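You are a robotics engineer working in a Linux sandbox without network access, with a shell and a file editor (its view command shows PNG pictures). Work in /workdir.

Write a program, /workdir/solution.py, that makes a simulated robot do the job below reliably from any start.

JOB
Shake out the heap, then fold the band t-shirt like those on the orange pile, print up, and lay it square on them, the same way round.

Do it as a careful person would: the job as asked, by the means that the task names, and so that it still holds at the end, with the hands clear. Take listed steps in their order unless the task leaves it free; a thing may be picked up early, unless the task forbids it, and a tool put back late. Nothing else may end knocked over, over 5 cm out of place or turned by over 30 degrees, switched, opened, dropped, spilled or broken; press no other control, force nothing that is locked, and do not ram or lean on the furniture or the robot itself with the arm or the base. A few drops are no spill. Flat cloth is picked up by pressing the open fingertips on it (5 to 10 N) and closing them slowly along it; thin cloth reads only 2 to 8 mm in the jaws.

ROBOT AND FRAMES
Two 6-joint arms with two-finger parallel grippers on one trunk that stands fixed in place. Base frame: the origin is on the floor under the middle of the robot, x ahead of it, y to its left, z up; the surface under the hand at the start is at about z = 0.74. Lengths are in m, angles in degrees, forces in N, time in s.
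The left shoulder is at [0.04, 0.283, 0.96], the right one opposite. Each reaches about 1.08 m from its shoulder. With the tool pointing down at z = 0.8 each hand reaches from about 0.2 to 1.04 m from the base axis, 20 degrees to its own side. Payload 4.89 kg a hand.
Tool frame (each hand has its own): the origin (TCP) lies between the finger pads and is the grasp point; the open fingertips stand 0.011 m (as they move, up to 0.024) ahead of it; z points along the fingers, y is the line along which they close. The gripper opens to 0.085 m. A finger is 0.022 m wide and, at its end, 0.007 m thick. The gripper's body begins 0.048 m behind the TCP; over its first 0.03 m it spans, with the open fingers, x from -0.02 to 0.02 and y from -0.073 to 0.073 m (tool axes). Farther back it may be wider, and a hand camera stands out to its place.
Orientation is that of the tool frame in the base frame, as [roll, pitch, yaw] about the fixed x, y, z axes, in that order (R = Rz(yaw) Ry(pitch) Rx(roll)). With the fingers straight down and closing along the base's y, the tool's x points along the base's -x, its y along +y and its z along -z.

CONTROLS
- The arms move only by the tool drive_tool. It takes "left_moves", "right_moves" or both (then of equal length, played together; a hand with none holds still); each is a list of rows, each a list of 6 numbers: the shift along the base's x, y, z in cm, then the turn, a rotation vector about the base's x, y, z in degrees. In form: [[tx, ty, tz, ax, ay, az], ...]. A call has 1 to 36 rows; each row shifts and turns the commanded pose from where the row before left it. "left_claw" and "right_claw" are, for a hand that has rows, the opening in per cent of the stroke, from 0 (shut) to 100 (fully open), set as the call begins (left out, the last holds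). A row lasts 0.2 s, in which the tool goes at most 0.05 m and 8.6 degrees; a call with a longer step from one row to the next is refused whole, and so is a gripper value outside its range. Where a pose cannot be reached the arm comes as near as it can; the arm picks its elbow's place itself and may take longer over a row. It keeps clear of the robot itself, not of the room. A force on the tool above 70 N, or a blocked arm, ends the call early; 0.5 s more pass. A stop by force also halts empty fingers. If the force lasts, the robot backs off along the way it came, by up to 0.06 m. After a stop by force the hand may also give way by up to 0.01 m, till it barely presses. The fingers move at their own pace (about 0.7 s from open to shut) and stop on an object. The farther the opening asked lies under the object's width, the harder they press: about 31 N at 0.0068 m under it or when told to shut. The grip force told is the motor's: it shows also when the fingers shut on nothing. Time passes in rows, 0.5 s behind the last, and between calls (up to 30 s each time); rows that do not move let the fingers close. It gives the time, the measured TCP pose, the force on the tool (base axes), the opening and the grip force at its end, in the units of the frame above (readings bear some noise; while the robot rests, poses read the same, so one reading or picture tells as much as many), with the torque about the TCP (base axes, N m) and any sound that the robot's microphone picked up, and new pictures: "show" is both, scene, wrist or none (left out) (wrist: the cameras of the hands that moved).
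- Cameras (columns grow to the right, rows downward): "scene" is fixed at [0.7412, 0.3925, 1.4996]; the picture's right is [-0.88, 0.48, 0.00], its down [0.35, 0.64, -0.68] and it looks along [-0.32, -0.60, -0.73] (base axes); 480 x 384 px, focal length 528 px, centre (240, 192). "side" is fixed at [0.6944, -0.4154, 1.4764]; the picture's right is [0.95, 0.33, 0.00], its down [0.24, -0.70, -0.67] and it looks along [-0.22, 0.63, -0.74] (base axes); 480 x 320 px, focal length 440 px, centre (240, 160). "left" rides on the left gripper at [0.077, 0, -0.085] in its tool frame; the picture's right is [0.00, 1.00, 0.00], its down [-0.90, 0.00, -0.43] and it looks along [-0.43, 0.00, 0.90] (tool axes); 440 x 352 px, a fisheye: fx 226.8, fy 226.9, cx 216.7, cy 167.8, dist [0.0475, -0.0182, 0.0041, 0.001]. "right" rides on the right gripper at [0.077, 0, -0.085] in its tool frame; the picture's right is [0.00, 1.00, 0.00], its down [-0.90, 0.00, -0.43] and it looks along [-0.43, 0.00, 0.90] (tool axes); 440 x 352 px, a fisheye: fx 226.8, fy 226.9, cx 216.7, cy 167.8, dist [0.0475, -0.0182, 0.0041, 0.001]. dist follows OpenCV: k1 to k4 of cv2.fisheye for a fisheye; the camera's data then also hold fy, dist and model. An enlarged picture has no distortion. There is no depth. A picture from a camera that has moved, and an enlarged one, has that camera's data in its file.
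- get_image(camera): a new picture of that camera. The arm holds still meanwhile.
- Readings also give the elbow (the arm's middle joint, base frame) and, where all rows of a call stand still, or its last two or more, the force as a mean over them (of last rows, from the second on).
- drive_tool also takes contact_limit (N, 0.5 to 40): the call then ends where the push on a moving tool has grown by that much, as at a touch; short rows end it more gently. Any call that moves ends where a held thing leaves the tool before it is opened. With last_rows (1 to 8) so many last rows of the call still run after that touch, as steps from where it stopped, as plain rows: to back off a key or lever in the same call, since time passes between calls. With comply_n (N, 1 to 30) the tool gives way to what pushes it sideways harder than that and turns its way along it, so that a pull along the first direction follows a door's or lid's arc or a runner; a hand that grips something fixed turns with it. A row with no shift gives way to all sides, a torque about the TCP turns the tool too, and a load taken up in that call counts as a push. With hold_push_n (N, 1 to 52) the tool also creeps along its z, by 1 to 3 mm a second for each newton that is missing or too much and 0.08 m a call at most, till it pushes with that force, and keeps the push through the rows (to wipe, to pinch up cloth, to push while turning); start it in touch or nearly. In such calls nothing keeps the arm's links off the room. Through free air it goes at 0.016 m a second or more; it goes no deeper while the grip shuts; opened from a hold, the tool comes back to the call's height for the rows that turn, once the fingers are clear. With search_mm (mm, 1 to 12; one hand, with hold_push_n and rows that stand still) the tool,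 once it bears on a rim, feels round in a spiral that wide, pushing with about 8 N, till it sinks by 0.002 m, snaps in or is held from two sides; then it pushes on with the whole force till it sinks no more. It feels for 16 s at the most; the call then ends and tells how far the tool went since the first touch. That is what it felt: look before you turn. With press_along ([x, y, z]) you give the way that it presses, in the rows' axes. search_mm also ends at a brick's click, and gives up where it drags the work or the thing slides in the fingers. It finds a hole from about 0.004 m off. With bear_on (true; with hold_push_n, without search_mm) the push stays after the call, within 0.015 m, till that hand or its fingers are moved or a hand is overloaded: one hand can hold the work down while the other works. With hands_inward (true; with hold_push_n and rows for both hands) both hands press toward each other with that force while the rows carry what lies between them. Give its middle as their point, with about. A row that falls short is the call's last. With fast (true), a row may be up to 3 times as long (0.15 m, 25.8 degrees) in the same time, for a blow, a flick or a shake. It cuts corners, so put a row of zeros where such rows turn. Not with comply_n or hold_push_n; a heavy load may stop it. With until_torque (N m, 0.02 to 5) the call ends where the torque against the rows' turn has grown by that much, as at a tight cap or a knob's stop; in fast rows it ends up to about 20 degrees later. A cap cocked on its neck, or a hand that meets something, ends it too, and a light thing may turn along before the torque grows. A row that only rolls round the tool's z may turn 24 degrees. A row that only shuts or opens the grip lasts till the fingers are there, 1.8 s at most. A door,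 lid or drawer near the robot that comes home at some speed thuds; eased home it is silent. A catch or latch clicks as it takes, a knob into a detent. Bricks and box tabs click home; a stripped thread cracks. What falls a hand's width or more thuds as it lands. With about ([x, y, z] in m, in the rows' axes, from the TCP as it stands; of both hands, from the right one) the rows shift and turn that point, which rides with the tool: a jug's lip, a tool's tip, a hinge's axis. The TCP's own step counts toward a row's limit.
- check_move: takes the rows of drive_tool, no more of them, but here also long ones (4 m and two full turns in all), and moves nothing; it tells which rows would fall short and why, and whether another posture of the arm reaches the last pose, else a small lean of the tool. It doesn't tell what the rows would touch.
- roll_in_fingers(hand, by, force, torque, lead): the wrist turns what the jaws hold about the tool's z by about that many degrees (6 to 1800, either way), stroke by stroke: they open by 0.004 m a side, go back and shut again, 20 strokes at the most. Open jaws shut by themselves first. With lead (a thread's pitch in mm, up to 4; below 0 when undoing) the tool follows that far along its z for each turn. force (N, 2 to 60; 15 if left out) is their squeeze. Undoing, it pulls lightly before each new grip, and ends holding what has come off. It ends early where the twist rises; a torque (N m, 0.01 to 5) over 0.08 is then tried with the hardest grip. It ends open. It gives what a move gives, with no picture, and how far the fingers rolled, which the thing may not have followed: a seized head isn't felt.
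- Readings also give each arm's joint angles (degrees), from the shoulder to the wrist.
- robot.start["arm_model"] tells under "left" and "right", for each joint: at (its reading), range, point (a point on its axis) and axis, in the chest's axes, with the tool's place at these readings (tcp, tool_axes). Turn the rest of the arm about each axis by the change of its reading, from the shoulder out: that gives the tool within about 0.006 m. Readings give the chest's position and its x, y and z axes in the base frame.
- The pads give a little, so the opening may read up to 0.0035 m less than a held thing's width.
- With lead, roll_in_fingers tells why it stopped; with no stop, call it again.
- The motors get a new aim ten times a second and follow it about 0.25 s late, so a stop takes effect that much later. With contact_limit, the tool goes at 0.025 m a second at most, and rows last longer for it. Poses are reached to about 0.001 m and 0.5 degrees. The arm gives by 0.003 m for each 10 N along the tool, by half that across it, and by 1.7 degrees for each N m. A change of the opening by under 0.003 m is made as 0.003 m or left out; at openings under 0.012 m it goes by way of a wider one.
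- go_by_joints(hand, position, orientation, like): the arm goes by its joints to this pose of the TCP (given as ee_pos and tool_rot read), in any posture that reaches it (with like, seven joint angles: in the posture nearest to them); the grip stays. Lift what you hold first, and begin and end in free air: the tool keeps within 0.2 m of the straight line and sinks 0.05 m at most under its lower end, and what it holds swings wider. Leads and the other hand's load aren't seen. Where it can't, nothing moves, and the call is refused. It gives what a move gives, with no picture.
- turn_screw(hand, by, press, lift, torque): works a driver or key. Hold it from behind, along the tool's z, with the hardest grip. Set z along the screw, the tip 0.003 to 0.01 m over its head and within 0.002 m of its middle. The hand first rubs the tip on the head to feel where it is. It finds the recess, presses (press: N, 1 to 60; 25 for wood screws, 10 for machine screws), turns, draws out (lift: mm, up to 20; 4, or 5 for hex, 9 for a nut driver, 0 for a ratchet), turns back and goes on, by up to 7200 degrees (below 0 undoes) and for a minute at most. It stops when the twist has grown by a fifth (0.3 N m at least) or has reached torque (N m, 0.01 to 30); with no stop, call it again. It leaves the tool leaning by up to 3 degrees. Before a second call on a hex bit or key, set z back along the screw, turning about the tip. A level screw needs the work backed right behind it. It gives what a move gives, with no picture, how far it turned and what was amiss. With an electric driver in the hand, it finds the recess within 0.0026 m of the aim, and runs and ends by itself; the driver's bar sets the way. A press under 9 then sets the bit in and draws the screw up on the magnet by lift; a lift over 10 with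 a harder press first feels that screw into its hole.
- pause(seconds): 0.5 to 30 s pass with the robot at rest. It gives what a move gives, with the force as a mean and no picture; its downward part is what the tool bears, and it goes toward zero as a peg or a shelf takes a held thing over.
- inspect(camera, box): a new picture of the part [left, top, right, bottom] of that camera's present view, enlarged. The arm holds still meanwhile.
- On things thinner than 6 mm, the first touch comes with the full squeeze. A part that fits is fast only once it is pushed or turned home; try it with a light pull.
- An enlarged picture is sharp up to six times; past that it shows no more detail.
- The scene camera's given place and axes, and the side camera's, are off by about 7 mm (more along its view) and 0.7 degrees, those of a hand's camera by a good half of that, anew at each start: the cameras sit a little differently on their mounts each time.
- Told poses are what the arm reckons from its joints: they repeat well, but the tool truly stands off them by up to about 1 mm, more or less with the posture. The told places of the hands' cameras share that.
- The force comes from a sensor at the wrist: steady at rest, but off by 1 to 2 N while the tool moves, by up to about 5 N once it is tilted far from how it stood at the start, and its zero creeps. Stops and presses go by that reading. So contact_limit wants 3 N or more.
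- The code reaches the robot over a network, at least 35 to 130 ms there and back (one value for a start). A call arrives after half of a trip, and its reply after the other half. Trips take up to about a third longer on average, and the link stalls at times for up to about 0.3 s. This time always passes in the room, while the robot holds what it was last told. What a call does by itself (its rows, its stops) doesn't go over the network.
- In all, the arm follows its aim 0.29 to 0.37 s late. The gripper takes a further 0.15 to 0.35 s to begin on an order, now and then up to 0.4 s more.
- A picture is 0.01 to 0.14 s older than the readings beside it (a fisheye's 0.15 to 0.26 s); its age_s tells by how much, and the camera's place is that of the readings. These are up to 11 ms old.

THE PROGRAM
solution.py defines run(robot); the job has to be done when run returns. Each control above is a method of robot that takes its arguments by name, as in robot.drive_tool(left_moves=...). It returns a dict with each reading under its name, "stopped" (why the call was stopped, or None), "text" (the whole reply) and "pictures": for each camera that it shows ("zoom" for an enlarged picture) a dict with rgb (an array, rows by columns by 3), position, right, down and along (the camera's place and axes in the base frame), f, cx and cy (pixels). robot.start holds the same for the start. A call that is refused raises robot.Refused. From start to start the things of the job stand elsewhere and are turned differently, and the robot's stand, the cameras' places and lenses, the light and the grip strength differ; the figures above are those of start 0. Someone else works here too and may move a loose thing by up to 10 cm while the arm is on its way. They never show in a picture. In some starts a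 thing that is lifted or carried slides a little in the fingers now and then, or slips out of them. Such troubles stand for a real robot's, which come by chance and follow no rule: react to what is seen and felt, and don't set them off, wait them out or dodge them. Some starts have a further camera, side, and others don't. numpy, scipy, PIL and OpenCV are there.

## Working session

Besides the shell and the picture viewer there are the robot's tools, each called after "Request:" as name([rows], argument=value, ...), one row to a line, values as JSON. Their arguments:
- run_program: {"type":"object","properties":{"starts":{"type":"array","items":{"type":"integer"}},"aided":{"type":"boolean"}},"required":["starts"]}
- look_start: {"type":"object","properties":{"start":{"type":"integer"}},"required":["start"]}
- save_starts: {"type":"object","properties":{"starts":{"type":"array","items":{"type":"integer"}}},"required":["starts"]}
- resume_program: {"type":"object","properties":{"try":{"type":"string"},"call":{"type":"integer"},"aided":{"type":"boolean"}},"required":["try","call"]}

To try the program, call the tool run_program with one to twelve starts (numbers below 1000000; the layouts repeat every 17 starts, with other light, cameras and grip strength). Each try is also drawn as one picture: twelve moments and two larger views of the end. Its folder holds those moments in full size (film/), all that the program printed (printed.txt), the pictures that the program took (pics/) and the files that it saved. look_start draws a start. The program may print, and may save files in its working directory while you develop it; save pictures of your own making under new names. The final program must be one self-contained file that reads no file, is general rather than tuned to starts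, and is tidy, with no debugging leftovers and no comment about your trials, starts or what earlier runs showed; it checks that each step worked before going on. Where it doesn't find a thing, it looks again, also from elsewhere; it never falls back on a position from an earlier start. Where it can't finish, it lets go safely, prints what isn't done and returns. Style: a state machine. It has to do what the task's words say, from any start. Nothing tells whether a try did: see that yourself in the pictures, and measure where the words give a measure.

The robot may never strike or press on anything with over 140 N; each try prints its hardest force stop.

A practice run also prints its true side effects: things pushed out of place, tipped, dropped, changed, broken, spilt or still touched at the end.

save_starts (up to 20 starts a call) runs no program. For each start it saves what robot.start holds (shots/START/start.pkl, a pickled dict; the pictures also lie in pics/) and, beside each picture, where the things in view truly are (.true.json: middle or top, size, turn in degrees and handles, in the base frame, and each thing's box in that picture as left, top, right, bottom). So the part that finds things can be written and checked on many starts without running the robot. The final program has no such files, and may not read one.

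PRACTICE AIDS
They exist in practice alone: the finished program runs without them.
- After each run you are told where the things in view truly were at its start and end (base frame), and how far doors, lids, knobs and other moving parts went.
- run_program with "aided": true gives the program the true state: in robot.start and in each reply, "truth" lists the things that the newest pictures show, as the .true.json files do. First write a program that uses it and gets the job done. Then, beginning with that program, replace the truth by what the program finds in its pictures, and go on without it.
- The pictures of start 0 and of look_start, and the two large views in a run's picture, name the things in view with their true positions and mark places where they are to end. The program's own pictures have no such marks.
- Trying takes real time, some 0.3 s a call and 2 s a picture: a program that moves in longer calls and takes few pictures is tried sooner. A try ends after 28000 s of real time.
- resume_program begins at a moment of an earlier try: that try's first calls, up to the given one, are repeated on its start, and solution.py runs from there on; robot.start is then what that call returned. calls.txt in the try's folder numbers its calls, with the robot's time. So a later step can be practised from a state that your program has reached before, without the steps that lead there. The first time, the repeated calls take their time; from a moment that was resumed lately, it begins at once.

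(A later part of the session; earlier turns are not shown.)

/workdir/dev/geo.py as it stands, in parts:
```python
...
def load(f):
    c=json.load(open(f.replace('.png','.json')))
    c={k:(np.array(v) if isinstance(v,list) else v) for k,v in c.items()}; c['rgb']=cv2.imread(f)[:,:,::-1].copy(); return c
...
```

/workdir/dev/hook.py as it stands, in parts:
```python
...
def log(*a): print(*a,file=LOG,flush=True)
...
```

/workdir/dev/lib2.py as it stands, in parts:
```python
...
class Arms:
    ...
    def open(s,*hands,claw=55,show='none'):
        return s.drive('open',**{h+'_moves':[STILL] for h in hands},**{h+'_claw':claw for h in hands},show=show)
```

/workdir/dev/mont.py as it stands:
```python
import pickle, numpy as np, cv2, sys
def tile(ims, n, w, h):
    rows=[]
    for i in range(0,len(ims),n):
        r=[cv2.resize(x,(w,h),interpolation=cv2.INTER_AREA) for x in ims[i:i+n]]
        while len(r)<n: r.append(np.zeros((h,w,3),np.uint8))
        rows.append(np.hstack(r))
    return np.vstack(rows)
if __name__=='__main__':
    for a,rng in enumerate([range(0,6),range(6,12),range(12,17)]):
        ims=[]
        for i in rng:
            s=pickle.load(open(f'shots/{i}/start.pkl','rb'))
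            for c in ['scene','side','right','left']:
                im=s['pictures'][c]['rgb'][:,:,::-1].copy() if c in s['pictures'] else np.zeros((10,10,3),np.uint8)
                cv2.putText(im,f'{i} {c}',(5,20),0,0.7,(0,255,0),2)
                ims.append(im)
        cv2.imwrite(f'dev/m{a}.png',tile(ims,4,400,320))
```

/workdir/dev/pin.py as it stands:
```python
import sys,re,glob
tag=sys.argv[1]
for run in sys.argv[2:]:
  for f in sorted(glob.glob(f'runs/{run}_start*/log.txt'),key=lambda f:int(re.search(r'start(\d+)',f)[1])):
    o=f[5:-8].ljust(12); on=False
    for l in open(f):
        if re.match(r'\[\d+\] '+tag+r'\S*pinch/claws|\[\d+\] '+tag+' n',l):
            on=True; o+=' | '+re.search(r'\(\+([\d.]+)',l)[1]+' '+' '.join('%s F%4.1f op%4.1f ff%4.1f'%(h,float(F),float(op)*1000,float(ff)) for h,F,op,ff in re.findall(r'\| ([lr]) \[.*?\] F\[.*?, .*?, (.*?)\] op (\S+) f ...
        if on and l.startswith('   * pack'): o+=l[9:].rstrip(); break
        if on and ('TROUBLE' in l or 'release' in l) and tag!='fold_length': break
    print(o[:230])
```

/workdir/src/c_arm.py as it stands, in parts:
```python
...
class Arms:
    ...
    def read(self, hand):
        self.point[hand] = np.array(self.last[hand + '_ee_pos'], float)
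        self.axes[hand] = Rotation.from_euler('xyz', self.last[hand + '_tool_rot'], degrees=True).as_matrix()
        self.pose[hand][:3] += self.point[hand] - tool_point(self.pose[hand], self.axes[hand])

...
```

```bash
cd /workdir; cat dev/z.py; python dev/z.py /tmp/a.png 4 018 laid 0.23 0.001 3 15 12 11 13 0 5 6 10 2 4; cut -c1-260 runs/018_start16/log.txt
```

```text
import sys,cv2,numpy as np,glob,re
from geo import *
from mont import tile
# z.py out ncols run tag half res starts... : zoom picture taken after the dbg line with this tag, centred on the orange thing nearest the picture's middle
out=sys.argv[1]; n=int(sys.argv[2]); run=sys.argv[3]; tags=sys.argv[4].split(','); half,res=map(float,sys.argv[5:7]); ims=[]
for tag in tags:
  for k in map(int,sys.argv[7:]):
    L=open(f'runs/{run}_start{k}/log.txt').read().split('\n'); fs=sorted(glob.glob(f'runs/{run}_start{k}/pics/*_zoom.png')); j=-1; f=None
    for i,l in enumerate(L):
        if 'inspect' in l and l.startswith('['):
            j+=1
            if re.search(tag,L[i-1]): f=fs[j]
    if f is None: continue
    c=load(f); z=0.79 if tag in('laid','final') else 0.755; p=c['position']+c['along']*(z-c['position'][2])/c['along'][2]
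    im=ortho(c,p[0],p[1],half,res,z,0); o=np.uint8((im[...,2]>1.8*im[...,0].astype(float)+10)&(im[...,1]>1.2*im[...,0].astype(float)))
    cs=cv2.findContours(o,0,1)[0]
    if cs:
        x,y,w,h=cv2.boundingRect(max(cs,key=cv2.contourArea)); p[0]+=half-(y+h/2)*res; p[1]+=half-(x+w/2)*res
    im=ortho(c,p[0],p[1],half,res,z)
    cv2.putText(im,f'{k} {tag}',(30,24),0,0.5,(0,255,255),1); ims.append(im)
cv2.imwrite(out,tile(ims,n,ims[0].shape[1],ims[0].shape[0]))
layout 16 {'MOST_ROUNDS': 2}
[1] survey n5 clk 1.9 (+1.9) real 4 | l [0.5152, 0.5, 1.3233] F[-0.3, -0.1, 0.1] op 0.0853 ff 0.0 | r [0.6247, -0.1499, 1.3238] F[-0.9, 0.1, 0.9] op 0.0853 ff 0.0 
      T {'centre': [0.825, -0.162, 0.784], 'corners': [[0.709, -0.225, 0.742], [0.886, -0.24, 0.802], [0.913, -0.089, 0.743], [0.694, -0.069, 0.747]], 'top_z': 0.885, 'own_corners': [[0.836, -0.068, 0.744], [0.841, -0.177, 0.742], [0.716, -0.057, 0.752], [0.89
[2] survey/look n4 clk 3.6 (+1.7) real 3 | l [0.6564, 0.4115, 1.1932] F[0.1, 0.1, 0.6] op 0.0853 ff 0.0 | r [0.7005, -0.2029, 1.3253] F[-0.3, -0.6, 0.7] op 0.0853 ff 0.1 
      T {'centre': [0.825, -0.162, 0.784], 'corners': [[0.709, -0.225, 0.742], [0.886, -0.24, 0.802], [0.913, -0.089, 0.743], [0.694, -0.069, 0.747]], 'top_z': 0.885, 'own_corners': [[0.836, -0.068, 0.744], [0.841, -0.177, 0.742], [0.716, -0.057, 0.752], [0.89
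      P {'name': 'folded band t-shirt', 'centre': [0.674, 0.418, 0.769], 'size': [0.286, 0.372, 0.02], 'yaw': -78.0, 'tilt': 0, 'foot_top_z': [0.76, 0.779]}
      P {'name': 'folded band t-shirt', 'centre': [0.687, 0.432, 0.749], 'size': [0.286, 0.372, 0.02], 'yaw': -81.0, 'tilt': 0, 'foot_top_z': [0.736, 0.762]}
   * pile [0.67  0.414] 11.3 (array([0.672, 0.413]), 12.0, np.float64(0.352), np.float64(0.281))
[3] lift n5 clk 5.3 (+1.7) real 2 | r [0.4496, -0.6193, 1.1443] F[-0.5, 0.0, 1.1] op 0.0853 ff 0.1 
[4] lift/pinch n6 clk 7.2 (+1.9) real 4 | l [0.7252, -0.0942, 0.8337] F[-0.1, 0.5, 0.1] op 0.0473 ff 0.0 
      T {'centre': [0.825, -0.162, 0.784], 'corners': [[0.709, -0.225, 0.742], [0.886, -0.24, 0.802], [0.913, -0.089, 0.743], [0.694, -0.069, 0.747]], 'top_z': 0.885, 'own_corners': [[0.836, -0.068, 0.744], [0.841, -0.177, 0.742], [0.716, -0.057, 0.752], [0.89
   * changed 0.004
[5] lift/pinch n4 clk 8.7 (+1.5) real 17 | l [0.7262, -0.0938, 0.7663] F[-1.1, 0.7, 6.6] op 0.0476 ff 0.8 
[6] lift/pinch/claws n1 clk 11.8 (+3.1) real 59 | l [0.727, -0.0953, 0.7683] F[-1.7, -1.1, 11.1] op 0.0073 ff 22.1 
[7] lift n10 clk 14.6 (+2.8) real 82 | l [0.6773, -0.1148, 1.568] F[0.7, 0.0, -4.1] op 0.0065 ff 20.2 
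[8] lift n12 clk 17.7 (+3.1) real 82 | l [0.6776, -0.115, 1.5675] F[1.0, 0.2, -4.2] op 0.0065 ff 19.9 
[9] lift n11 clk 21.2 (+3.5) real 95 | l [0.9347, 0.4701, 1.1811] F[-0.8, 0.2, -1.8] op 0.0052 ff 33.9 | r [0.7817, -0.1064, 1.146] F[-1.1, -1.0, -0.2] op 0.0853 ff 0.1 
      T {'centre': [0.911, 0.345, 0.871], 'corners': [[0.786, 0.169, 0.743], [1.024, 0.112, 0.748], [1.009, 0.459, 0.938], [0.943, 0.503, 1.158]], 'top_z': 1.191, 'own_corners': [[1.013, 0.107, 0.75], [0.865, 0.324, 0.749], [0.957, 0.489, 1.169], [0.864, 0.193
   * TROUBLE take_tail the cloth is out of reach
[10] recover/free_hands/take_stock/claws n1 clk 22.0 (+0.8) real 13 | l [0.9347, 0.47, 1.1812] F[-0.9, 0.1, -1.6] op 0.0052 ff 33.8 | r [0.7817, -0.1065, 1.1461] F[-1.1, -0.8, 0.1] op 0.0853 ff 0.1 
[11] recover/free_hands n10 clk 25.0 (+3.0) real 58 | r [0.834, -0.5089, 1.1448] F[-0.3, 0.6, 0.6] op 0.0853 ff 0.1 
[12] recover/free_hands/put_down n19 clk 29.5 (+4.5) real 126 | l [0.7623, -0.2251, 0.8691] F[0.4, -0.3, -0.1] op 0.0052 ff 33.9 
[13] recover/free_hands/put_down/release/claws n1 clk 31.0 (+1.5) real 31 | l [0.7614, -0.2247, 0.8687] F[0.5, 0.1, -0.7] op 0.0473 ff 0.0 
[14] assess/look n9 clk 33.7 (+2.7) real 39 | l [0.6593, 0.4109, 1.1929] F[0.2, 0.4, -0.5] op 0.0853 ff 0.1 | r [0.648, -0.1706, 1.356] F[-1.0, -0.7, 0.8] op 0.0853 ff 0.1 
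      T {'centre': [0.757, -0.266, 0.78], 'corners': [[0.637, -0.317, 0.765], [0.79, -0.399, 0.778], [0.911, -0.196, 0.761], [0.649, -0.183, 0.748]], 'top_z': 0.881, 'own_corners': [[0.906, -0.207, 0.743], [0.727, -0.288, 0.761], [0.787, -0.204, 0.843], [0.721
      P {'name': 'folded band t-shirt', 'centre': [0.674, 0.418, 0.769], 'size': [0.286, 0.372, 0.02], 'yaw': -78.0, 'tilt': 0, 'foot_top_z': [0.76, 0.779]}
      P {'name': 'folded band t-shirt', 'centre': [0.687, 0.432, 0.749], 'size': [0.286, 0.372, 0.02], 'yaw': -81.0, 'tilt': 0, 'foot_top_z': [0.736, 0.762]}
   * pile [0.672 0.413] 12.0 (array([0.672, 0.413]), 11.8, np.float64(0.352), np.float64(0.28))
   * assess 69.9 0.239 0.257 0.723 False
[15] assess/dbg inspect
      T {'centre': [0.757, -0.266, 0.78], 'corners': [[0.637, -0.317, 0.765], [0.79, -0.399, 0.778], [0.911, -0.196, 0.761], [0.649, -0.183, 0.748]], 'top_z': 0.881, 'own_corners': [[0.906, -0.207, 0.743], [0.727, -0.288, 0.761], [0.787, -0.204, 0.843], [0.721
      P {'name': 'folded band t-shirt', 'centre': [0.674, 0.418, 0.769], 'size': [0.286, 0.372, 0.02], 'yaw': -78.0, 'tilt': 0, 'foot_top_z': [0.76, 0.779]}
      P {'name': 'folded band t-shirt', 'centre': [0.687, 0.432, 0.749], 'size': [0.286, 0.372, 0.02], 'yaw': -81.0, 'tilt': 0, 'foot_top_z': [0.736, 0.762]}
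   * flat 0.0216 -152.0 [-0.108  0.014]
[16] lift n5 clk 35.7 (+2.0) real 2 | r [0.4504, -0.6208, 1.1434] F[0.2, -1.0, 0.4] op 0.0853 ff 0.1 
[17] lift/pinch n7 clk 37.9 (+2.2) real 8 | l [0.673, -0.2129, 0.8319] F[-0.1, -0.2, -0.6] op 0.0473 ff 0.0 
      T {'centre': [0.757, -0.266, 0.78], 'corners': [[0.637, -0.317, 0.765], [0.79, -0.399, 0.778], [0.911, -0.196, 0.761], [0.649, -0.183, 0.748]], 'top_z': 0.881, 'own_corners': [[0.906, -0.207, 0.743], [0.727, -0.288, 0.761], [0.787, -0.204, 0.843], [0.721
   * changed 0.024
[18] lift/pinch n4 clk 39.5 (+1.6) real 40 | l [0.6761, -0.2124, 0.7681] F[-0.7, 1.4, 7.6] op 0.0481 ff 1.1 
[19] lift/pinch/claws n1 clk 42.4 (+2.9) real 97 | l [0.6764, -0.2137, 0.7701] F[-0.6, 0.7, 10.7] op 0.0057 ff 22.6 
[20] lift n10 clk 45.1 (+2.7) real 119 | l [0.6775, -0.1148, 1.5698] F[0.8, -0.1, -5.0] op 0.0047 ff 20.8 
[21] lift n12 clk 48.2 (+3.1) real 95 | l [0.6778, -0.1152, 1.5693] F[0.7, 0.3, -4.3] op 0.0047 ff 20.2 
[22] lift n11 clk 51.2 (+3.0) real 67 | l [0.9359, 0.4716, 1.181] F[-0.7, 0.1, -3.4] op 0.0036 ff 34.0 | r [0.7815, -0.1063, 1.1457] F[0.2, 0.2, 0.5] op 0.0853 ff 0.1 
      T {'centre': [0.955, 0.459, 0.964], 'corners': [[0.875, 0.398, 0.753], [1.016, 0.362, 0.742], [1.048, 0.514, 0.891], [0.943, 0.555, 0.937]], 'top_z': 1.178, 'own_corners': [[0.937, 0.48, 0.747], [0.994, 0.375, 0.742], [1.051, 0.484, 0.868], [0.934, 0.518
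[23] lift n7 clk 53.5 (+2.3) real 37 | l [0.9281, 0.371, 1.3856] F[-1.2, 0.4, -3.1] op 0.0036 ff 34.0 | r [0.4492, -0.6206, 1.1432] F[-0.2, -0.7, 0.1] op 0.0853 ff 0.0 
[24] lift n9 clk 56.0 (+2.5) real 38 | l [0.7999, -0.069, 1.3808] F[0.0, 0.0, -3.3] op 0.0036 ff 33.5 
[25] lift n10 clk 59.5 (+3.5) real 77 | l [0.9444, 0.469, 0.9264] F[0.4, 0.0, -0.8] op 0.0031 ff 34.1 | r [0.782, -0.1072, 1.1472] F[-1.1, -0.5, 1.1] op 0.0853 ff 0.1 
      T {'centre': [0.918, 0.32, 0.794], 'corners': [[0.767, 0.087, 0.754], [0.938, 0.06, 0.744], [0.995, 0.422, 0.806], [0.928, 0.497, 0.817]], 'top_z': 0.919, 'own_corners': [[0.81, 0.142, 0.742], [0.912, 0.062, 0.742], [0.982, 0.27, 0.749], [0.916, 0.471, 0
      P {'name': 'folded band t-shirt', 'centre': [0.674, 0.418, 0.769], 'size': [0.286, 0.372, 0.02], 'yaw': -78.0, 'tilt': 0, 'foot_top_z': [0.76, 0.779]}
      P {'name': 'folded band t-shirt', 'centre': [0.687, 0.432, 0.749], 'size': [0.286, 0.372, 0.02], 'yaw': -81.0, 'tilt': 0, 'foot_top_z': [0.736, 0.762]}
[26] take_tail/pinch n4 clk 61.9 (+2.4) real 50 | r [0.8478, 0.0452, 0.8364] F[-0.9, -0.1, 0.8] op 0.0473 ff 0.1 
      T {'centre': [0.918, 0.32, 0.794], 'corners': [[0.767, 0.087, 0.754], [0.938, 0.06, 0.744], [0.995, 0.422, 0.805], [0.928, 0.497, 0.817]], 'top_z': 0.919, 'own_corners': [[0.81, 0.142, 0.742], [0.912, 0.062, 0.742], [0.982, 0.27, 0.749], [0.916, 0.471, 0
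      P {'name': 'folded band t-shirt', 'centre': [0.674, 0.418, 0.769], 'size': [0.286, 0.372, 0.02], 'yaw': -78.0, 'tilt': 0, 'foot_top_z': [0.76, 0.779]}
      P {'name': 'folded band t-shirt', 'centre': [0.687, 0.432, 0.749], 'size': [0.286, 0.372, 0.02], 'yaw': -81.0, 'tilt': 0, 'foot_top_z': [0.736, 0.762]}
   * changed 0.0
[27] take_tail/pinch n4 clk 63.3 (+1.4) real 26 | r [0.8493, 0.0468, 0.7649] F[-1.0, -0.5, 1.9] op 0.0473 ff 0.5 
[28] take_tail/pinch/claws n1 clk 65.2 (+1.9) real 34 | r [0.8496, 0.0467, 0.7673] F[-1.1, -1.1, 5.9] op 0.0029 ff 30.1 
[29] take_tail n9 clk 67.7 (+2.5) real 50 | l [0.7318, 0.2272, 1.3085] F[-0.5, -0.8, -1.3] op 0.0031 ff 33.9 | r [0.7321, -0.2831, 1.3055] F[-0.6, 0.3, -0.2] op 0.0029 ff 30.5 
[30] take_tail/tauten n4 clk 69.9 (+2.2) real 37 STOP stopped in row 1 (right hand): the force on the tool changed by as much as was asked; the commanded pose now lies on the | l [0.7324, 0.2596, 1.3084] F[0.0, -2.8, -1.6] op 0.0031 ff 34.1 J[1.4, 29.7, 0.0, 2
[31] take_tail n12 clk 73.8 (+3.9) real 71 | l [0.9881, 0.1839, 0.8499] F[-0.3, 0.4, -0.4] op 0.0031 ff 33.5 | r [1.0532, -0.2598, 0.8141] F[-0.6, 0.0, 1.4] op 0.0023 ff 29.7 
[32] take_tail/release/claws n1 clk 75.9 (+2.1) real 29 | l [0.9882, 0.1843, 0.8496] F[-0.3, 0.7, -0.4] op 0.0463 ff 0.0 
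[33] find_shoulder n7 clk 78.1 (+2.2) real 30 | l [0.7622, 0.049, 1.1955] F[0.0, -0.1, -0.2] op 0.0853 ff 0.0 
      T {'centre': [0.986, 0.073, 0.767], 'corners': [[0.834, 0.155, 0.747], [1.061, -0.273, 0.798], [1.064, -0.271, 0.79], [1.043, 0.268, 0.778]], 'top_z': 0.837, 'own_corners': [[0.946, -0.112, 0.742], [1.003, -0.213, 0.742], [0.968, 0.138, 0.745], [1.002, 0
   * diag 1 0.0127 False -10.5 [-0.014 -0.142]
[34] find_shoulder/release/claws n1 clk 80.5 (+2.4) real 21 | r [1.0534, -0.2593, 0.813] F[-1.2, 0.0, 1.5] op 0.0473 ff 0.0 
[35] find_shoulder n2 clk 81.7 (+1.2) real 3 | r [1.0516, -0.2602, 0.964] F[-1.6, 0.8, 0.8] op 0.0473 ff 0.0 
[36] give_up/free_hands/take_stock/claws n1 clk 82.6 (+0.9) real 1 | l [0.7619, 0.0489, 1.1956] F[0.1, -0.2, -0.2] op 0.0853 ff 0.0 | r [1.0513, -0.2602, 0.9636] F[-1.6, 0.6, 1.6] op 0.0473 ff 0.1 
[37] give_up/free_hands n10 clk 86.2 (+3.6) real 3 | l [0.8375, 0.4482, 1.1952] F[-0.4, 0.5, 0.0] op 0.0853 ff 0.1 
[38] give_up/free_hands n13 clk 90.3 (+4.1) real 5 | r [0.7894, -0.6962, 1.0236] F[-0.6, -0.9, 0.7] op 0.0473 ff 0.1 
[39] give_up/<lambda>/release/claws n1 clk 92.6 (+2.3) real 2 | l [0.8376, 0.4485, 1.1949] F[-0.5, 0.5, -0.4] op 0.0473 ff 0.0 | r [0.7888, -0.6972, 1.0237] F[-0.7, -0.3, 0.4] op 0.0473 ff 0.0 
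[40] give_up/free_hands/take_stock/claws n1 clk 93.5 (+0.9) real 1 | l [0.8376, 0.4484, 1.1949] F[-0.5, 0.4, -0.1] op 0.0473 ff 0.1 | r [0.7888, -0.6972, 1.0237] F[-0.7, -0.6, 0.7] op 0.0473 ff 0.1 
[41] give_up/free_hands n10 clk 96.3 (+2.8) real 3 | l [0.7186, 0.8333, 1.1954] F[-0.4, 0.5, -0.5] op 0.0473 ff 0.2 
[42] give_up/free_hands n10 clk 99.8 (+3.5) real 3 | r [0.5537, -1.0243, 1.0238] F[-0.2, -0.5, 0.5] op 0.0473 ff 0.0 
```

View /tmp/a.png

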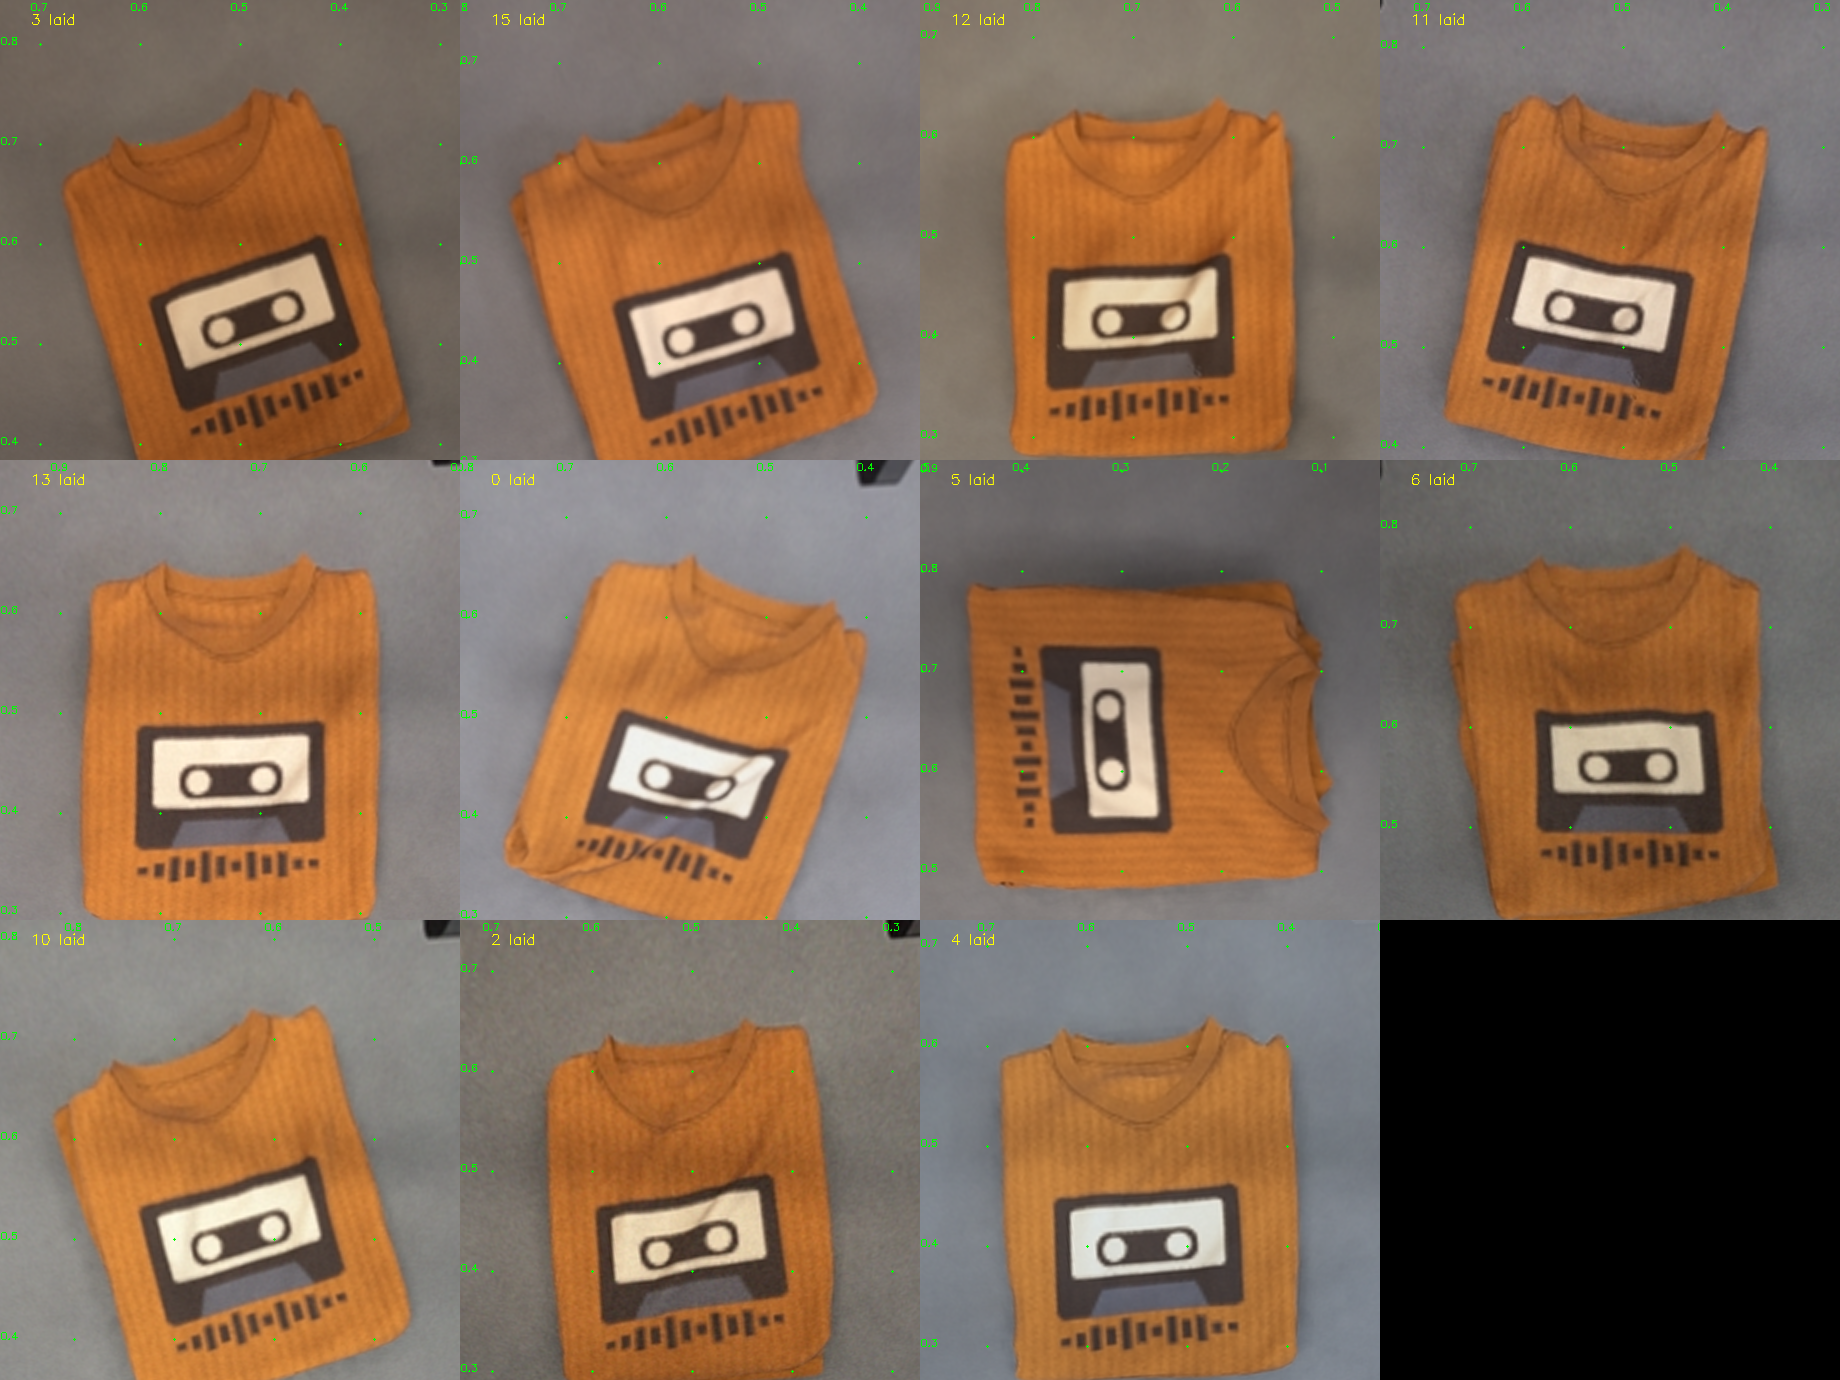

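```bash
cd /workdir; python dev/z2.py /tmp/a.png 4 018 0 6 13 5 15 3 12 4; python dev/pin.py fold_length 018
```

```text
018_start0   | 5.7 l F 9.5 op 2.7 ff11.3 r F 3.6 op 4.8 ff 9.1 | 5.9 l F 1.4 op 2.1 ff 9.2 r F-1.5 op 4.0 ff 6.6 -88.2 0.354 0.283 0.922 [ 0.157 -0.006]
018_start2   | 2.4 l F 7.5 op 4.0 ff25.5 r F 6.8 op 4.0 ff25.5 | 6.3 l F 0.5 op 4.0 ff25.7 r F 0.4 op 4.0 ff25.9 -93.4 0.351 0.278 0.922 [ 0.157 -0.   ]
018_start3   | 2.8 l F 9.2 op 3.2 ff19.5 r F 6.2 op 3.6 ff19.5 | 5.6 l F 1.9 op 2.8 ff20.0 r F 1.5 op 3.6 ff19.4 -88.4 0.357 0.268 0.903 [ 0.159 -0.011]
018_start4   | 5.7 l F 6.0 op 3.3 ff 7.0 r F 7.9 op 3.7 ff23.9 | 1.3 l F 2.0 op13.7 ff 0.0 | 5.7 l F 2.1 op 3.7 ff 2.2 | 5.4 l F-0.6 op 1.9 ff23.7 r F 2.3 op 3.7 ff24.0 -87.2 0.358 0.293 0.92 [0.16  0.003]
018_start5   | 3.4 l F 8.6 op 2.5 ff25.0 r F 7.1 op 3.2 ff25.2 | 5.9 l F 0.3 op 2.5 ff24.8 r F 0.2 op 3.2 ff24.8 -89.3 0.339 0.303 0.887 [ 0.153 -0.004]
018_start6   | 5.7 l F 6.9 op 1.2 ff 0.6 r F 4.2 op 3.6 ff24.3 | 1.3 l F 2.8 op14.0 ff 0.1 | 1.6 l F 2.1 op 0.0 ff19.2 | 3.4 l F 8.5 op 3.2 ff23.8 | 5.8 l F-0.8 op 2.8 ff23.9 r F 1.0 op 3.6 ff23.7 -84.4 0.351 0.29 0.902 [ 0.161 -0
018_start10  | 5.7 l F10.5 op 0.0 ff 4.2 r F 3.8 op 3.2 ff34.1 | 3.7 l F14.2 op 2.9 ff34.1 | 5.2 l F 0.4 op 2.5 ff33.6 r F 0.0 op 3.2 ff33.8 -90.1 0.36 0.288 0.895 [0.17  0.004]
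018_start11  | 5.6 l F12.6 op 7.1 ff12.0 r F 6.2 op 4.0 ff 7.0 | 1.3 r F 3.2 op14.7 ff 0.1 | 5.7 r F 3.3 op 3.6 ff 9.1 | 5.5 l F 1.4 op 4.4 ff35.8 r F 1.3 op 3.6 ff 9.7 -87.3 0.359 0.273 0.902 [0.165 0.005]
018_start12  | 2.9 l F 7.7 op 4.2 ff20.6 r F 5.6 op 4.6 ff20.9 | 5.1 l F 0.5 op 3.4 ff20.9 r F 0.2 op 4.2 ff21.1 -86.5 0.347 0.286 0.901 [0.157 0.01 ]
018_start13  | 5.7 l F 8.6 op 3.9 ff15.2 r F 4.8 op 3.1 ff41.3 | 4.9 l F 1.8 op 3.1 ff11.8 r F 1.0 op 3.1 ff41.3 -88.2 0.361 0.289 0.915 [0.168 0.001]
018_start15  | 5.7 l F 8.3 op 6.5 ff 9.1 r F 5.7 op 2.7 ff20.8 | 6.2 l F 0.0 op 3.6 ff21.1 r F 2.0 op 2.7 ff21.4 -94.5 0.355 0.295 0.916 [ 0.164 -0.004]
018_start16 
```

View /tmp/a.png

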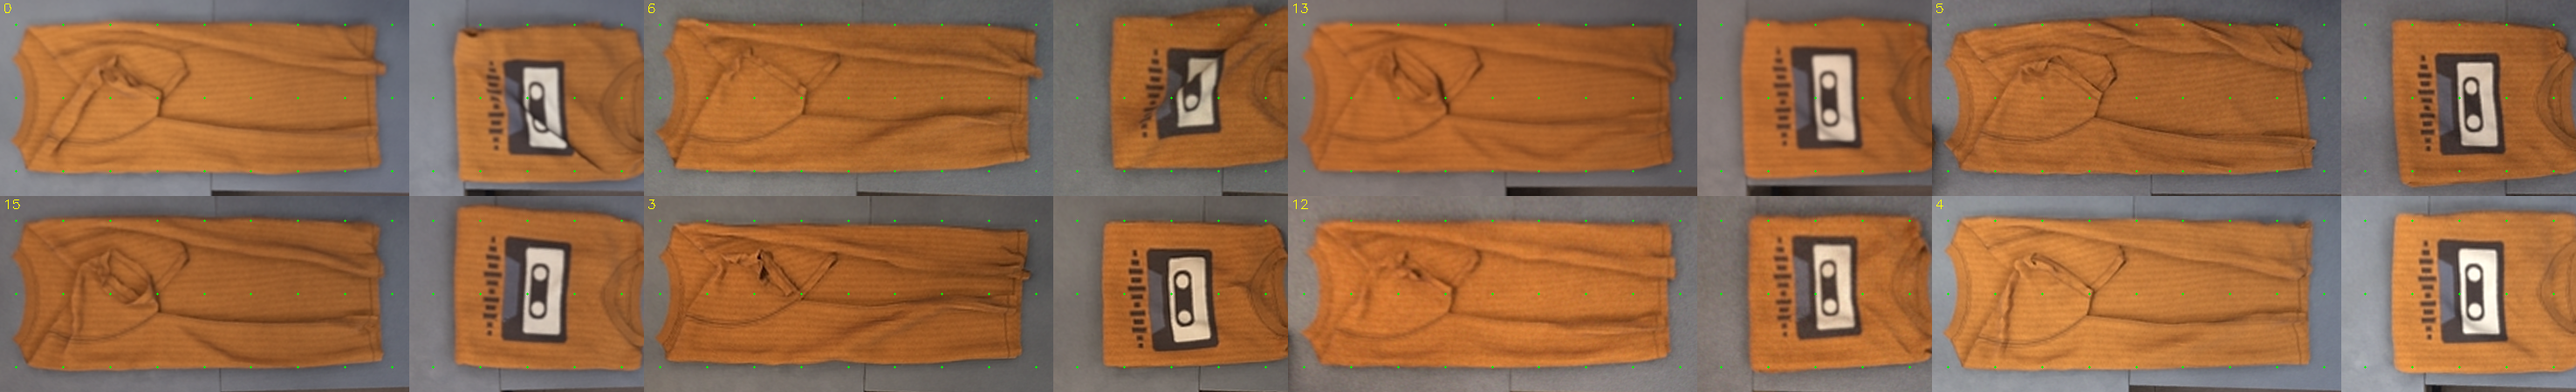

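```bash
cd /workdir; cat dev/mock2.py; ls dev; ls runs | sed 's/_.*//' | sort -u | tr '\n' ' '; ls -d runs/*start16 runs/*start1 runs/*start18 runs/*start33
```

```text
"""Kinematic stand-in with drawn pictures."""
import pickle, json, sys, numpy as np, cv2, math, time
from scipy.spatial.transform import Rotation
from clr import limbs,gap
from lib1 import LAY
PILE={0:(.476,.592,-18),1:(.9,.13,-45),2:(.472,.507,1),3:(.544,.501,12),4:(.448,.536,10),5:(.485,.366,-9),6:(.574,.55,7),7:(.467,.699,-15),8:(.491,.676,-5),9:(.459,.573,17),10:(.521,.648,16),11:(.562,.531,-13),12:(.453,.672,-3),13:(.466,.724,0),14:(.528,.401,0),15:(.478,.573,18),16:(.674,.418,10)}
def tf(o,a,P):
    c,s=math.cos(math.radians(a)),math.sin(math.radians(a)); return np.array(o)+np.array(P,float)@np.array([[c,s],[-s,c]])
rows,cols=np.mgrid[:352,:440]; x=(cols-216.7)/226.8; y=(rows-167.8)/226.9; td=np.hypot(x,y)+1e-9; t=td.copy(); K=[0.0475,-0.0182,0.0041,0.001]
for _ in range(8): t=td/(1+t*t*np.polyval(K[::-1],t*t))
RAY=np.dstack([np.sin(t)*x/td,np.sin(t)*y/td,np.cos(t)])
HALF=[(-0.02,0),(-.016,.045),(0,.08),(-.06,.214),(-.163,.384),(-.28,.31),(-.273,.26),(-.36,.25),(-.685,.25)]
class Mock:
    class Refused(Exception): pass
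    def __init__(s,k):
        s.k=k; s.start=pickle.load(open(f'/workdir/shots/{k}/start.pkl','rb')); s.st=dict(s.start); s.st['text']=''; s.T=(LAY[k][1:],-45 if k==1 else 0); s.stage='survey'; s.job=None
    def world(s):
        f=sys._getframe(); names=[]
        while f:
            names.append(f.f_code.co_name)
            if type(f.f_locals.get('self')).__name__=='Job': s.job=f.f_locals['self']
            f=f.f_back
        im=np.full((700,700,3),(110,90,75),np.uint8); px=lambda P:np.int32(np.round((P-[-0.4,-1.3])/0.004))
        T=lambda P:tf(*s.T,P); fill=lambda P,c:cv2.fillPoly(im,[px(P)],c); O=(200,120,40); W=(235,230,220)
        fill(T([(.59,-2),(2,-2),(2,2),(.59,2)]),(70,30,55)); fill(T([(0,0),(0,-.4),(.59,-.4),(.59,1.5),(-.25,1.5),(-.25,0)]),(140,140,145))
        rect=lambda a,b,c,d:[(a,c),(b,c),(b,d),(a,d)]; p=PILE[s.k]
        J=s.job
        if J is not None and (J.trail or J.covered): p=(*(J.pile.origin+(0.005,0)),J.pile.angle)
        fill(tf(p[:2],p[2],rect(-.177,.177,-.136,.136)),O); fill(tf(p[:2],p[2],rect(-.075,0,-.075,.075)),W)
        if s.job is not None and s.job.table is not None and 'survey' not in names and (s.k==1 or s.stage!='survey'): T=s.job.work.world
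        if s.stage=='pack':
            v=J.work.local(s.place)[1]; fill(T(rect(.05,.33,v-.175,v+.175)),O); fill(T(rect(.12,.26,v,v+.07)),W)
        elif s.stage=='strip': fill(T([(.05,-.32),(.33,-.32),(.33,.34),(.27,.365),(.11,.365),(.05,.34)]),O)
        elif s.stage=='flat': fill(T(tf((.275,.365),88,HALF+[(-.685,-.14),(-.03,-.14),(0,-.08),(-.016,-.045)])),O)
        elif s.stage=='done': pass
        elif 'find_shoulder' in names or 'shake' in names:
            fill(T(tf((.155,.345),142,HALF+[(-.1,-.3),(0,-.08),(-.016,-.045)])),O); fill(T(tf((.155,.345),142,rect(-.22,-.16,0,.06))),W)
        elif 'take_tail' in names or ('lift' in names and s.st['left_ee_pos'][2]>1.1 and s.st['left_opening']<0.01):
            v=-LAY[s.k][2] if s.k!=1 else 0; fill(T([(.21,v+.03),(.28,v+.15),(.33,v+.5),(.22,v+.5),(.12,v+.12)]),O)
        elif 'check' not in names: fill(T([(.12,.08),(.17,-.12),(.33,-.1),(.35,.05),(.2,.07)]),O)
        return im
    def pic(s,h):
        R=Rotation.from_euler('xyz',s.st[h+'_tool_rot'],degrees=True).as_matrix(); p=np.array(s.st[h+'_ee_pos'])+R@[0.077,0,-0.085]
        A=np.array([R@v for v in ([0,1,0],[-.903,0,-.43],[-.43,0,.903])]); d=RAY@A; k=(0.745-p[2])/np.minimum(d[...,2],-1e-3)
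        im=cv2.remap(s.world(),np.float32((p[0]+k*d[...,0]+0.4)/0.004),np.float32((p[1]+k*d[...,1]+1.3)/0.004),cv2.INTER_LINEAR)
        for P in ([(135,205),(170,205),(170,260),(100,352),(0,352),(0,280),(100,250)],[(305,205),(270,205),(270,260),(340,352),(440,352),(440,280),(340,250)]): cv2.fillPoly(im,[np.int32(P)],(30,30,30))
        return dict(rgb=im,position=p,right=A[0],down=A[1],along=A[2],f=226.8,fy=226.9,cx=216.7,cy=167.8,dist=K,model='fisheye')
    def drive_tool(s,**kw):
        f=sys._getframe(); names=[]
        while f: names.append(f.f_code.co_name); f=f.f_back
        if 'release' in names:
            for a,b in (('shake','flat'),('fold_side','strip'),('fold_length','pack'),('carry','done')):
                if a in names: s.stage=b; s.place=None
        if s.stage=='pack' and s.place is None and 'assess' in names: s.place=s.job.shirt.copy()
        s.st=dict(s.st); n={len(kw[h+'_moves']) for h in ('left','right') if h+'_moves' in kw}; assert len(n)==1; n=n.pop(); assert 1<=n<=36
        p={h:np.array(s.st[h+'_ee_pos'],float) for h in ('left','right')}; R={h:Rotation.from_euler('xyz',s.st[h+'_tool_rot'],degrees=True) for h in p}
        f=3 if kw.get('fast') else 1; worst=(9,); low=9; far=0; j6=0
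        mid=p['right']+kw['about'] if 'about' in kw else None
        for j in range(n):
            if mid is not None:
                r=kw['right_moves'][j]; Q=Rotation.from_rotvec(r[3:],degrees=True)
                for h in p: p[h]=mid+Q.apply(p[h]-mid)
                mid=mid+np.array(r[:3])/100
            for h in p:
                if h+'_moves' not in kw: assert h+'_claw' not in kw; continue
                r=kw[h+'_moves'][j]; assert np.linalg.norm(r[:3])<=5*f and np.linalg.norm(r[3:])<=8.6*f,r
                p[h]=p[h]+np.array(r[:3])/100*(0.7 if kw.get('contact_limit',9)<5 else 0.3 if 'contact_limit' in kw else 1); R[h]=Rotation.from_rotvec(r[3:],degrees=True)*R[h]
                low=min(low,(p[h]+R[h].apply([0.115,0,-0.09]))[2]); L=limbs(h,p[h],R[h].as_matrix()); far=max(far,np.linalg.norm(L[1][1]-L[8][1]))
            worst=min(worst,gap(*[limbs(h,p[h],R[h].as_matrix()) for h in p]))
        for h in p:
            s.st[h+'_ee_pos']=[round(float(x),4) for x in p[h]]; s.st[h+'_tool_rot']=list(R[h].as_euler('xyz',degrees=True))
            if h+'_claw' in kw: s.st[h+'_opening']=kw[h+'_claw']*0.00085 or 0.003; s.st[h+'_finger_force']=0 if kw[h+'_claw'] else 20
        s.st['clock']=round(s.st['clock']+0.2*n+0.75,1); s.st['pictures']={h:s.pic(h) for h in p if h+'_moves' in kw} if kw.get('show','none')!='none' else {}
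        s.st['stopped']='touch' if 'contact_limit' in kw else None
        s.st['text']=(f'GAP {worst[0]:.3f} {worst[1:]}' if worst[0]<0.05 else '')+(f' LOW {low:.3f}' if low<0.78 else '')+(f' FAR {far:.3f}' if far>0.808 else '')
        return s.st
    def get_image(s,camera): return dict(s.st,pictures={camera:s.pic(camera) if camera in ('left','right') else s.start['pictures'][camera]})
    def inspect(s,camera,box): return dict(s.st,pictures={})
    def pause(s,seconds): return s.st
    def check_move(s,**kw): return dict(text='ok')
if __name__=='__main__':
  for k in map(int,sys.argv[1:]):
    g={}; exec(open('/workdir/solution.py').read(),g); m=Mock(k); t=time.time(); g['run'](m); g['LOG'].close(); print(k,'clock',m.st['clock'],'cpu',round(time.time()-t,1))
    for l in open('log.txt'):
        if any(w in l for w in ('GAP','LOW','FAR ')): print('   ',l[:34].strip(),'...',l[l.rindex('ff '):].strip())
        elif any(w in l for w in ('shift','TROUBLE')): print('   ',l.strip())
build.sh
c1.py
clr.py
d1.py
dry.py
e1.py
e2.py
e3.py
e4.py
f1.py
f2.py
g1.py
g2.py
g3.py
g4.py
g5.py
geo.py
hook.py
k1.py
k2.py
l1.py
lib0.py
lib1.py
lib2.py
log.txt
m.py
m0.png
m1.png
m2.png
m4.py
mock.py
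mock2.py
mont.py
ms.sh
o.py
o2.py
p1.py
p2.py
p3.py
p4.py
pin.py
r1.py
sel.py
t1.py
tab.py
top.png
tr.py
v.png
var.py
z.py
z2.py
002 003 004 005 006 007 008 009 010 011 012 013 014 015 016 017 018 runs/007_start16
runs/008_start16
runs/009_start16
runs/013_start16
runs/017_start16
runs/018_start16ls: cannot access 'runs/*start1': No such file or directory
ls: cannot access 'runs/*start18': No such file or directory
ls: cannot access 'runs/*start33': No such file or directory
```

```bash
cd /workdir; cat > dev/tail.py <<'E'
import sys,re,ast,glob,numpy as np
O={0:(.44,-.05),2:(.5,-.145),3:(.555,-.1),4:(.44,-.1),5:(.5,-.19),6:(.55,-.145),7:(.45,.05),8:(.5,0),9:(.45,-.09),10:(.5,.06),11:(.55,-.05),12:(.5,.1),13:(.45,.06),14:(.5,-.19),15:(.45,-.09),16:(.64,-.14)}
for run in sys.argv[1:]:
  for d in sorted(glob.glob(f'runs/{run}_start*')):
    k=int(d.split('start')[1])%17
    if k not in O: continue
    L=open(d+'/log.txt').read().split('\n')
    for i,l in enumerate(L):
        if re.match(r'\[\d+\] lift n',l) and '| l' in l and '| r' in l:
            h=np.array(ast.literal_eval(re.search(r'\| l (\[.*?\])',l)[1]))
            T=[ast.literal_eval(x[8:]) for x in L[i+1:i+4] if x.startswith('      T ')]
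            if T:
                c=np.array(T[0]['own_corners']); 
                print(run,k,'hand',(h[:2]-O[k]).round(2),'rel hem0',(c[0,:2]-h[:2]).round(2),'hem1',(c[1,:2]-h[:2]).round(2))
            break
E
python dev/tail.py 017 018
```

```text
017 0 hand [0.31 0.58] rel hem0 [-0.03 -0.4 ] hem1 [-0.03 -0.19]
017 10 hand [0.31 0.48] rel hem0 [-0.07 -0.44] hem1 [-0.05 -0.17]
017 11 hand [0.31 0.59] rel hem0 [-0.02 -0.44] hem1 [-0.05 -0.13]
017 12 hand [0.3  0.45] rel hem0 [-0.03 -0.43] hem1 [-0.06 -0.15]
017 13 hand [0.3  0.48] rel hem0 [-0.12 -0.45] hem1 [-0.06 -0.16]
017 14 hand [0.31 0.73] rel hem0 [-0.02 -0.35] hem1 [-0.05 -0.16]
017 15 hand [0.31 0.62] rel hem0 [-0.06 -0.46] hem1 [-0.05 -0.17]
017 16 hand [0.3  0.68] rel hem0 [-0.01 -0.35] hem1 [-0.09 -0.16]
017 3 hand [0.31 0.64] rel hem0 [-0.03 -0.38] hem1 [-0.07 -0.13]
017 7 hand [0.31 0.49] rel hem0 [-0.04 -0.46] hem1 [-0.08 -0.14]
017 9 hand [0.33 0.63] rel hem0 [-0.02 -0.44] hem1 [-0.04 -0.14]
018 0 hand [0.31 0.58] rel hem0 [-0.   -0.44] hem1 [-0.03 -0.18]
018 10 hand [0.31 0.48] rel hem0 [-0.   -0.44] hem1 [-0.07 -0.14]
018 11 hand [0.3 0.6] rel hem0 [-0.05 -0.46] hem1 [-0.05 -0.14]
018 12 hand [0.31 0.45] rel hem0 [-0.07 -0.45] hem1 [-0.06 -0.15]
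018 13 hand [0.3  0.48] rel hem0 [-0.03 -0.44] hem1 [-0.06 -0.16]
018 15 hand [0.31 0.62] rel hem0 [-0.04 -0.45] hem1 [-0.07 -0.14]
018 16 hand [0.29 0.61] rel hem0 [ 0.08 -0.36] hem1 [-0.07 -0.15]
018 2 hand [0.31 0.68] rel hem0 [-0.12 -0.45] hem1 [-0.04 -0.17]
018 3 hand [0.31 0.64] rel hem0 [-0.   -0.41] hem1 [-0.08 -0.12]
018 4 hand [0.31 0.64] rel hem0 [-0.02 -0.36] hem1 [-0.01 -0.14]
018 5 hand [0.31 0.72] rel hem0 [-0.12 -0.45] hem1 [-0.05 -0.18]
018 6 hand [0.3  0.68] rel hem0 [-0.01 -0.42] hem1 [-0.05 -0.15]
```

```bash
cd /workdir; grep -E '\* |TROUBLE' runs/013_start16/log.txt | cut -c1-170 | head -30; ls shots/1 shots/1/pics; cat dev/clr.py; python - <<'E'
import pickle,json
s=pickle.load(open('shots/1/start.pkl','rb'))
print({k:v for k,v in s.items() if k not in('pictures','arm_model','text')})
import glob
for f in glob.glob('shots/1/pics/*true.json')[:1]: print(open(f).read())
from PIL import Image
ims=[Image.open(f) for f in sorted(glob.glob('shots/1/pics/*.png'))]
W=sum(i.width for i in ims); o=Image.new('RGB',(W,384)); x=0
for i in ims: o.paste(i,(x,0)); x+=i.width
o.save('/tmp/a.png')
E
```

```text
   * changed 0.0
   * TROUBLE take_tail the cloth is out of reach
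   * TROUBLE recover a move ended early
   * TROUBLE recover a move ended early
shots/1:
pics
start.pkl

shots/1/pics:
000_left.json
000_left.png
000_left.true.json
000_right.json
000_right.png
000_right.true.json
000_scene.json
000_scene.png
000_scene.true.json
000_side.json
000_side.png
000_side.true.json
from lib1 import *
def limbs(h,p,R):
    z=R[:,2]; w=p-0.242*z; b=BASE[h]; d=w-b; r=math.hypot(d[0],d[1])
    phi=math.atan2(d[1],d[0])+SIDE[h]*math.asin(min(1,0.134/r))
    n=SIDE[h]*np.array([math.sin(phi),-math.cos(phi),0]); f=np.array([math.cos(phi),math.sin(phi),0])
    a5=SIDE[h]*unit(np.cross(n,z)); w1=w-0.1*a5; q=w1-0.134*n
    s,t=(q-b)@f,(q-b)[2]; D=min(math.hypot(s,t),0.816)
    e=math.atan2(t,s)+math.acos((0.425**2+D*D-0.392**2)/(2*0.425*D)); E=b+0.425*(math.cos(e)*f+math.sin(e)*np.array([0,0,1.]))
    return [(b+0.138*n,E+0.138*n,0.06),(E,q,0.055),(q-0.04*n,w1,0.045),(w1-0.05*a5,w,0.045),(w-0.05*z,p-0.08*z,0.048),(p+R@[0.09,0,-0.11],p+R@[-0.04,0,-0.13],0.03),(p+R@[0,0.04,-0.06],p+R@[0,-0.04,-0.06],0.025),(p-0.06*z,p,0.02),(b-[0,0,0.16],b,0.075)]
def gap(A,B):
    T=np.linspace(0,1,9)[:,None]; best=(9,)
    for i,(a,b,r) in enumerate(A):
        for j,(c,d,s) in enumerate(B):
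            g=np.linalg.norm((a+T*(b-a))[:,None]-(c+T*(d-c))[None],axis=2).min()-r-s
            best=min(best,(g,i,j))
    return best
def lean2(h,pose,least):
    best=(9,0)
    for lean in range(least,100,3):
        s=stretch(h,pose[:3],orient(h,pose,lean)[:,2])
        if s<0.797: return lean,s
        best=min(best,(s,lean))
    return best[1],best[0]
if __name__=='__main__':
  for k in (0,5,6,12,13,16):
    _,X,Y=LAY[k]
    for far in HANDS:
      near=HANDS[1-HANDS.index(far)]
      for un in (0.04,):
        for least in (0,20):
          o=[]
          for v,z in ((0.30,0.77),(0.2,0.95),(0,1.05),(-0.2,0.93),(-0.30,0.79)):
            yaw={'left':-37 if far=='left' else -70,'right':50 if far=='left' else 70}
            P={far:np.r_[X+un+0.21,Y+v,z,yaw[far],0],near:np.r_[X+un,Y+v,z,yaw[near],0]}
            L={h:lean2(h,P[h],least if h==near else 0) for h in P}
            g=gap(*[limbs(h,P[h][:3],orient(h,P[h],L[h][0])) for h in HANDS])
            o.append(f"{g[0]:.2f}({g[1]}{g[2]}) l{L['left'][0]:2d}{'!' if L['left'][1]>0.81 else ' '}r{L['right'][0]:2d}{'!' if L['right'][1]>0.81 else ' '}")
          print(k,far[0],least,'|'.join(o))
{'stopped': None, 'clock': 0.0, 'left_ee_pos': [0.5583, -0.0494, 1.0648], 'left_tool_rot': [-180.0, 0.0, -180.0], 'left_ft_force': [0.0, 0.0, 0.0], 'left_moment': [0.0, 0.0, 0.0], 'left_opening': 0.0852, 'left_finger_force': 0.1, 'left_joint angles': [32.0, 25.2, 0.0, 70.3, 95.5, 90.0, 32.0], 'left_elbow': [0.21, 0.3179, 1.3439], 'right_ee_pos': [0.4578, -0.6079, 1.0897], 'right_tool_rot': [180.0, 0.0, 180.0], 'right_ft_force': [0.0, 0.0, 0.0], 'right_moment': [0.0, 0.0, 0.0], 'right_opening': 0.0852, 'right_finger_force': 0.2, 'right_joint angles': [-43.0, -9.5, 0.0, 106.5, 97.0, 90.0, -43.0], 'right_elbow': [0.0131, -0.3669, 1.3791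], 'chest position': [-0.0002, 0.0001, 0.96], 'chest axes': [[1.0, -0.0002, 0.0], [0.0002, 1.0, 0.0], [0.0, 0.0, 1.0]]}
{"time_s": 0.0, "things": [{"name": "band t-shirt", "centre": [0.528, -0.536, 0.784], "corners": [[0.412, -0.473, 0.742], [0.497, -0.629, 0.801], [0.638, -0.569, 0.743], [0.534, -0.375, 0.747]], "top_z": 0.884, "own_corners": [[0.612, -0.494, 0.744], [0.525, -0.557, 0.742], [0.555, -0.387, 0.752], [0.614, -0.566, 0.741]], "lies_open": 0.12, "neck": [0.413, -0.547, 0.744], "box": [246, 204, 385, 320]}]}
```

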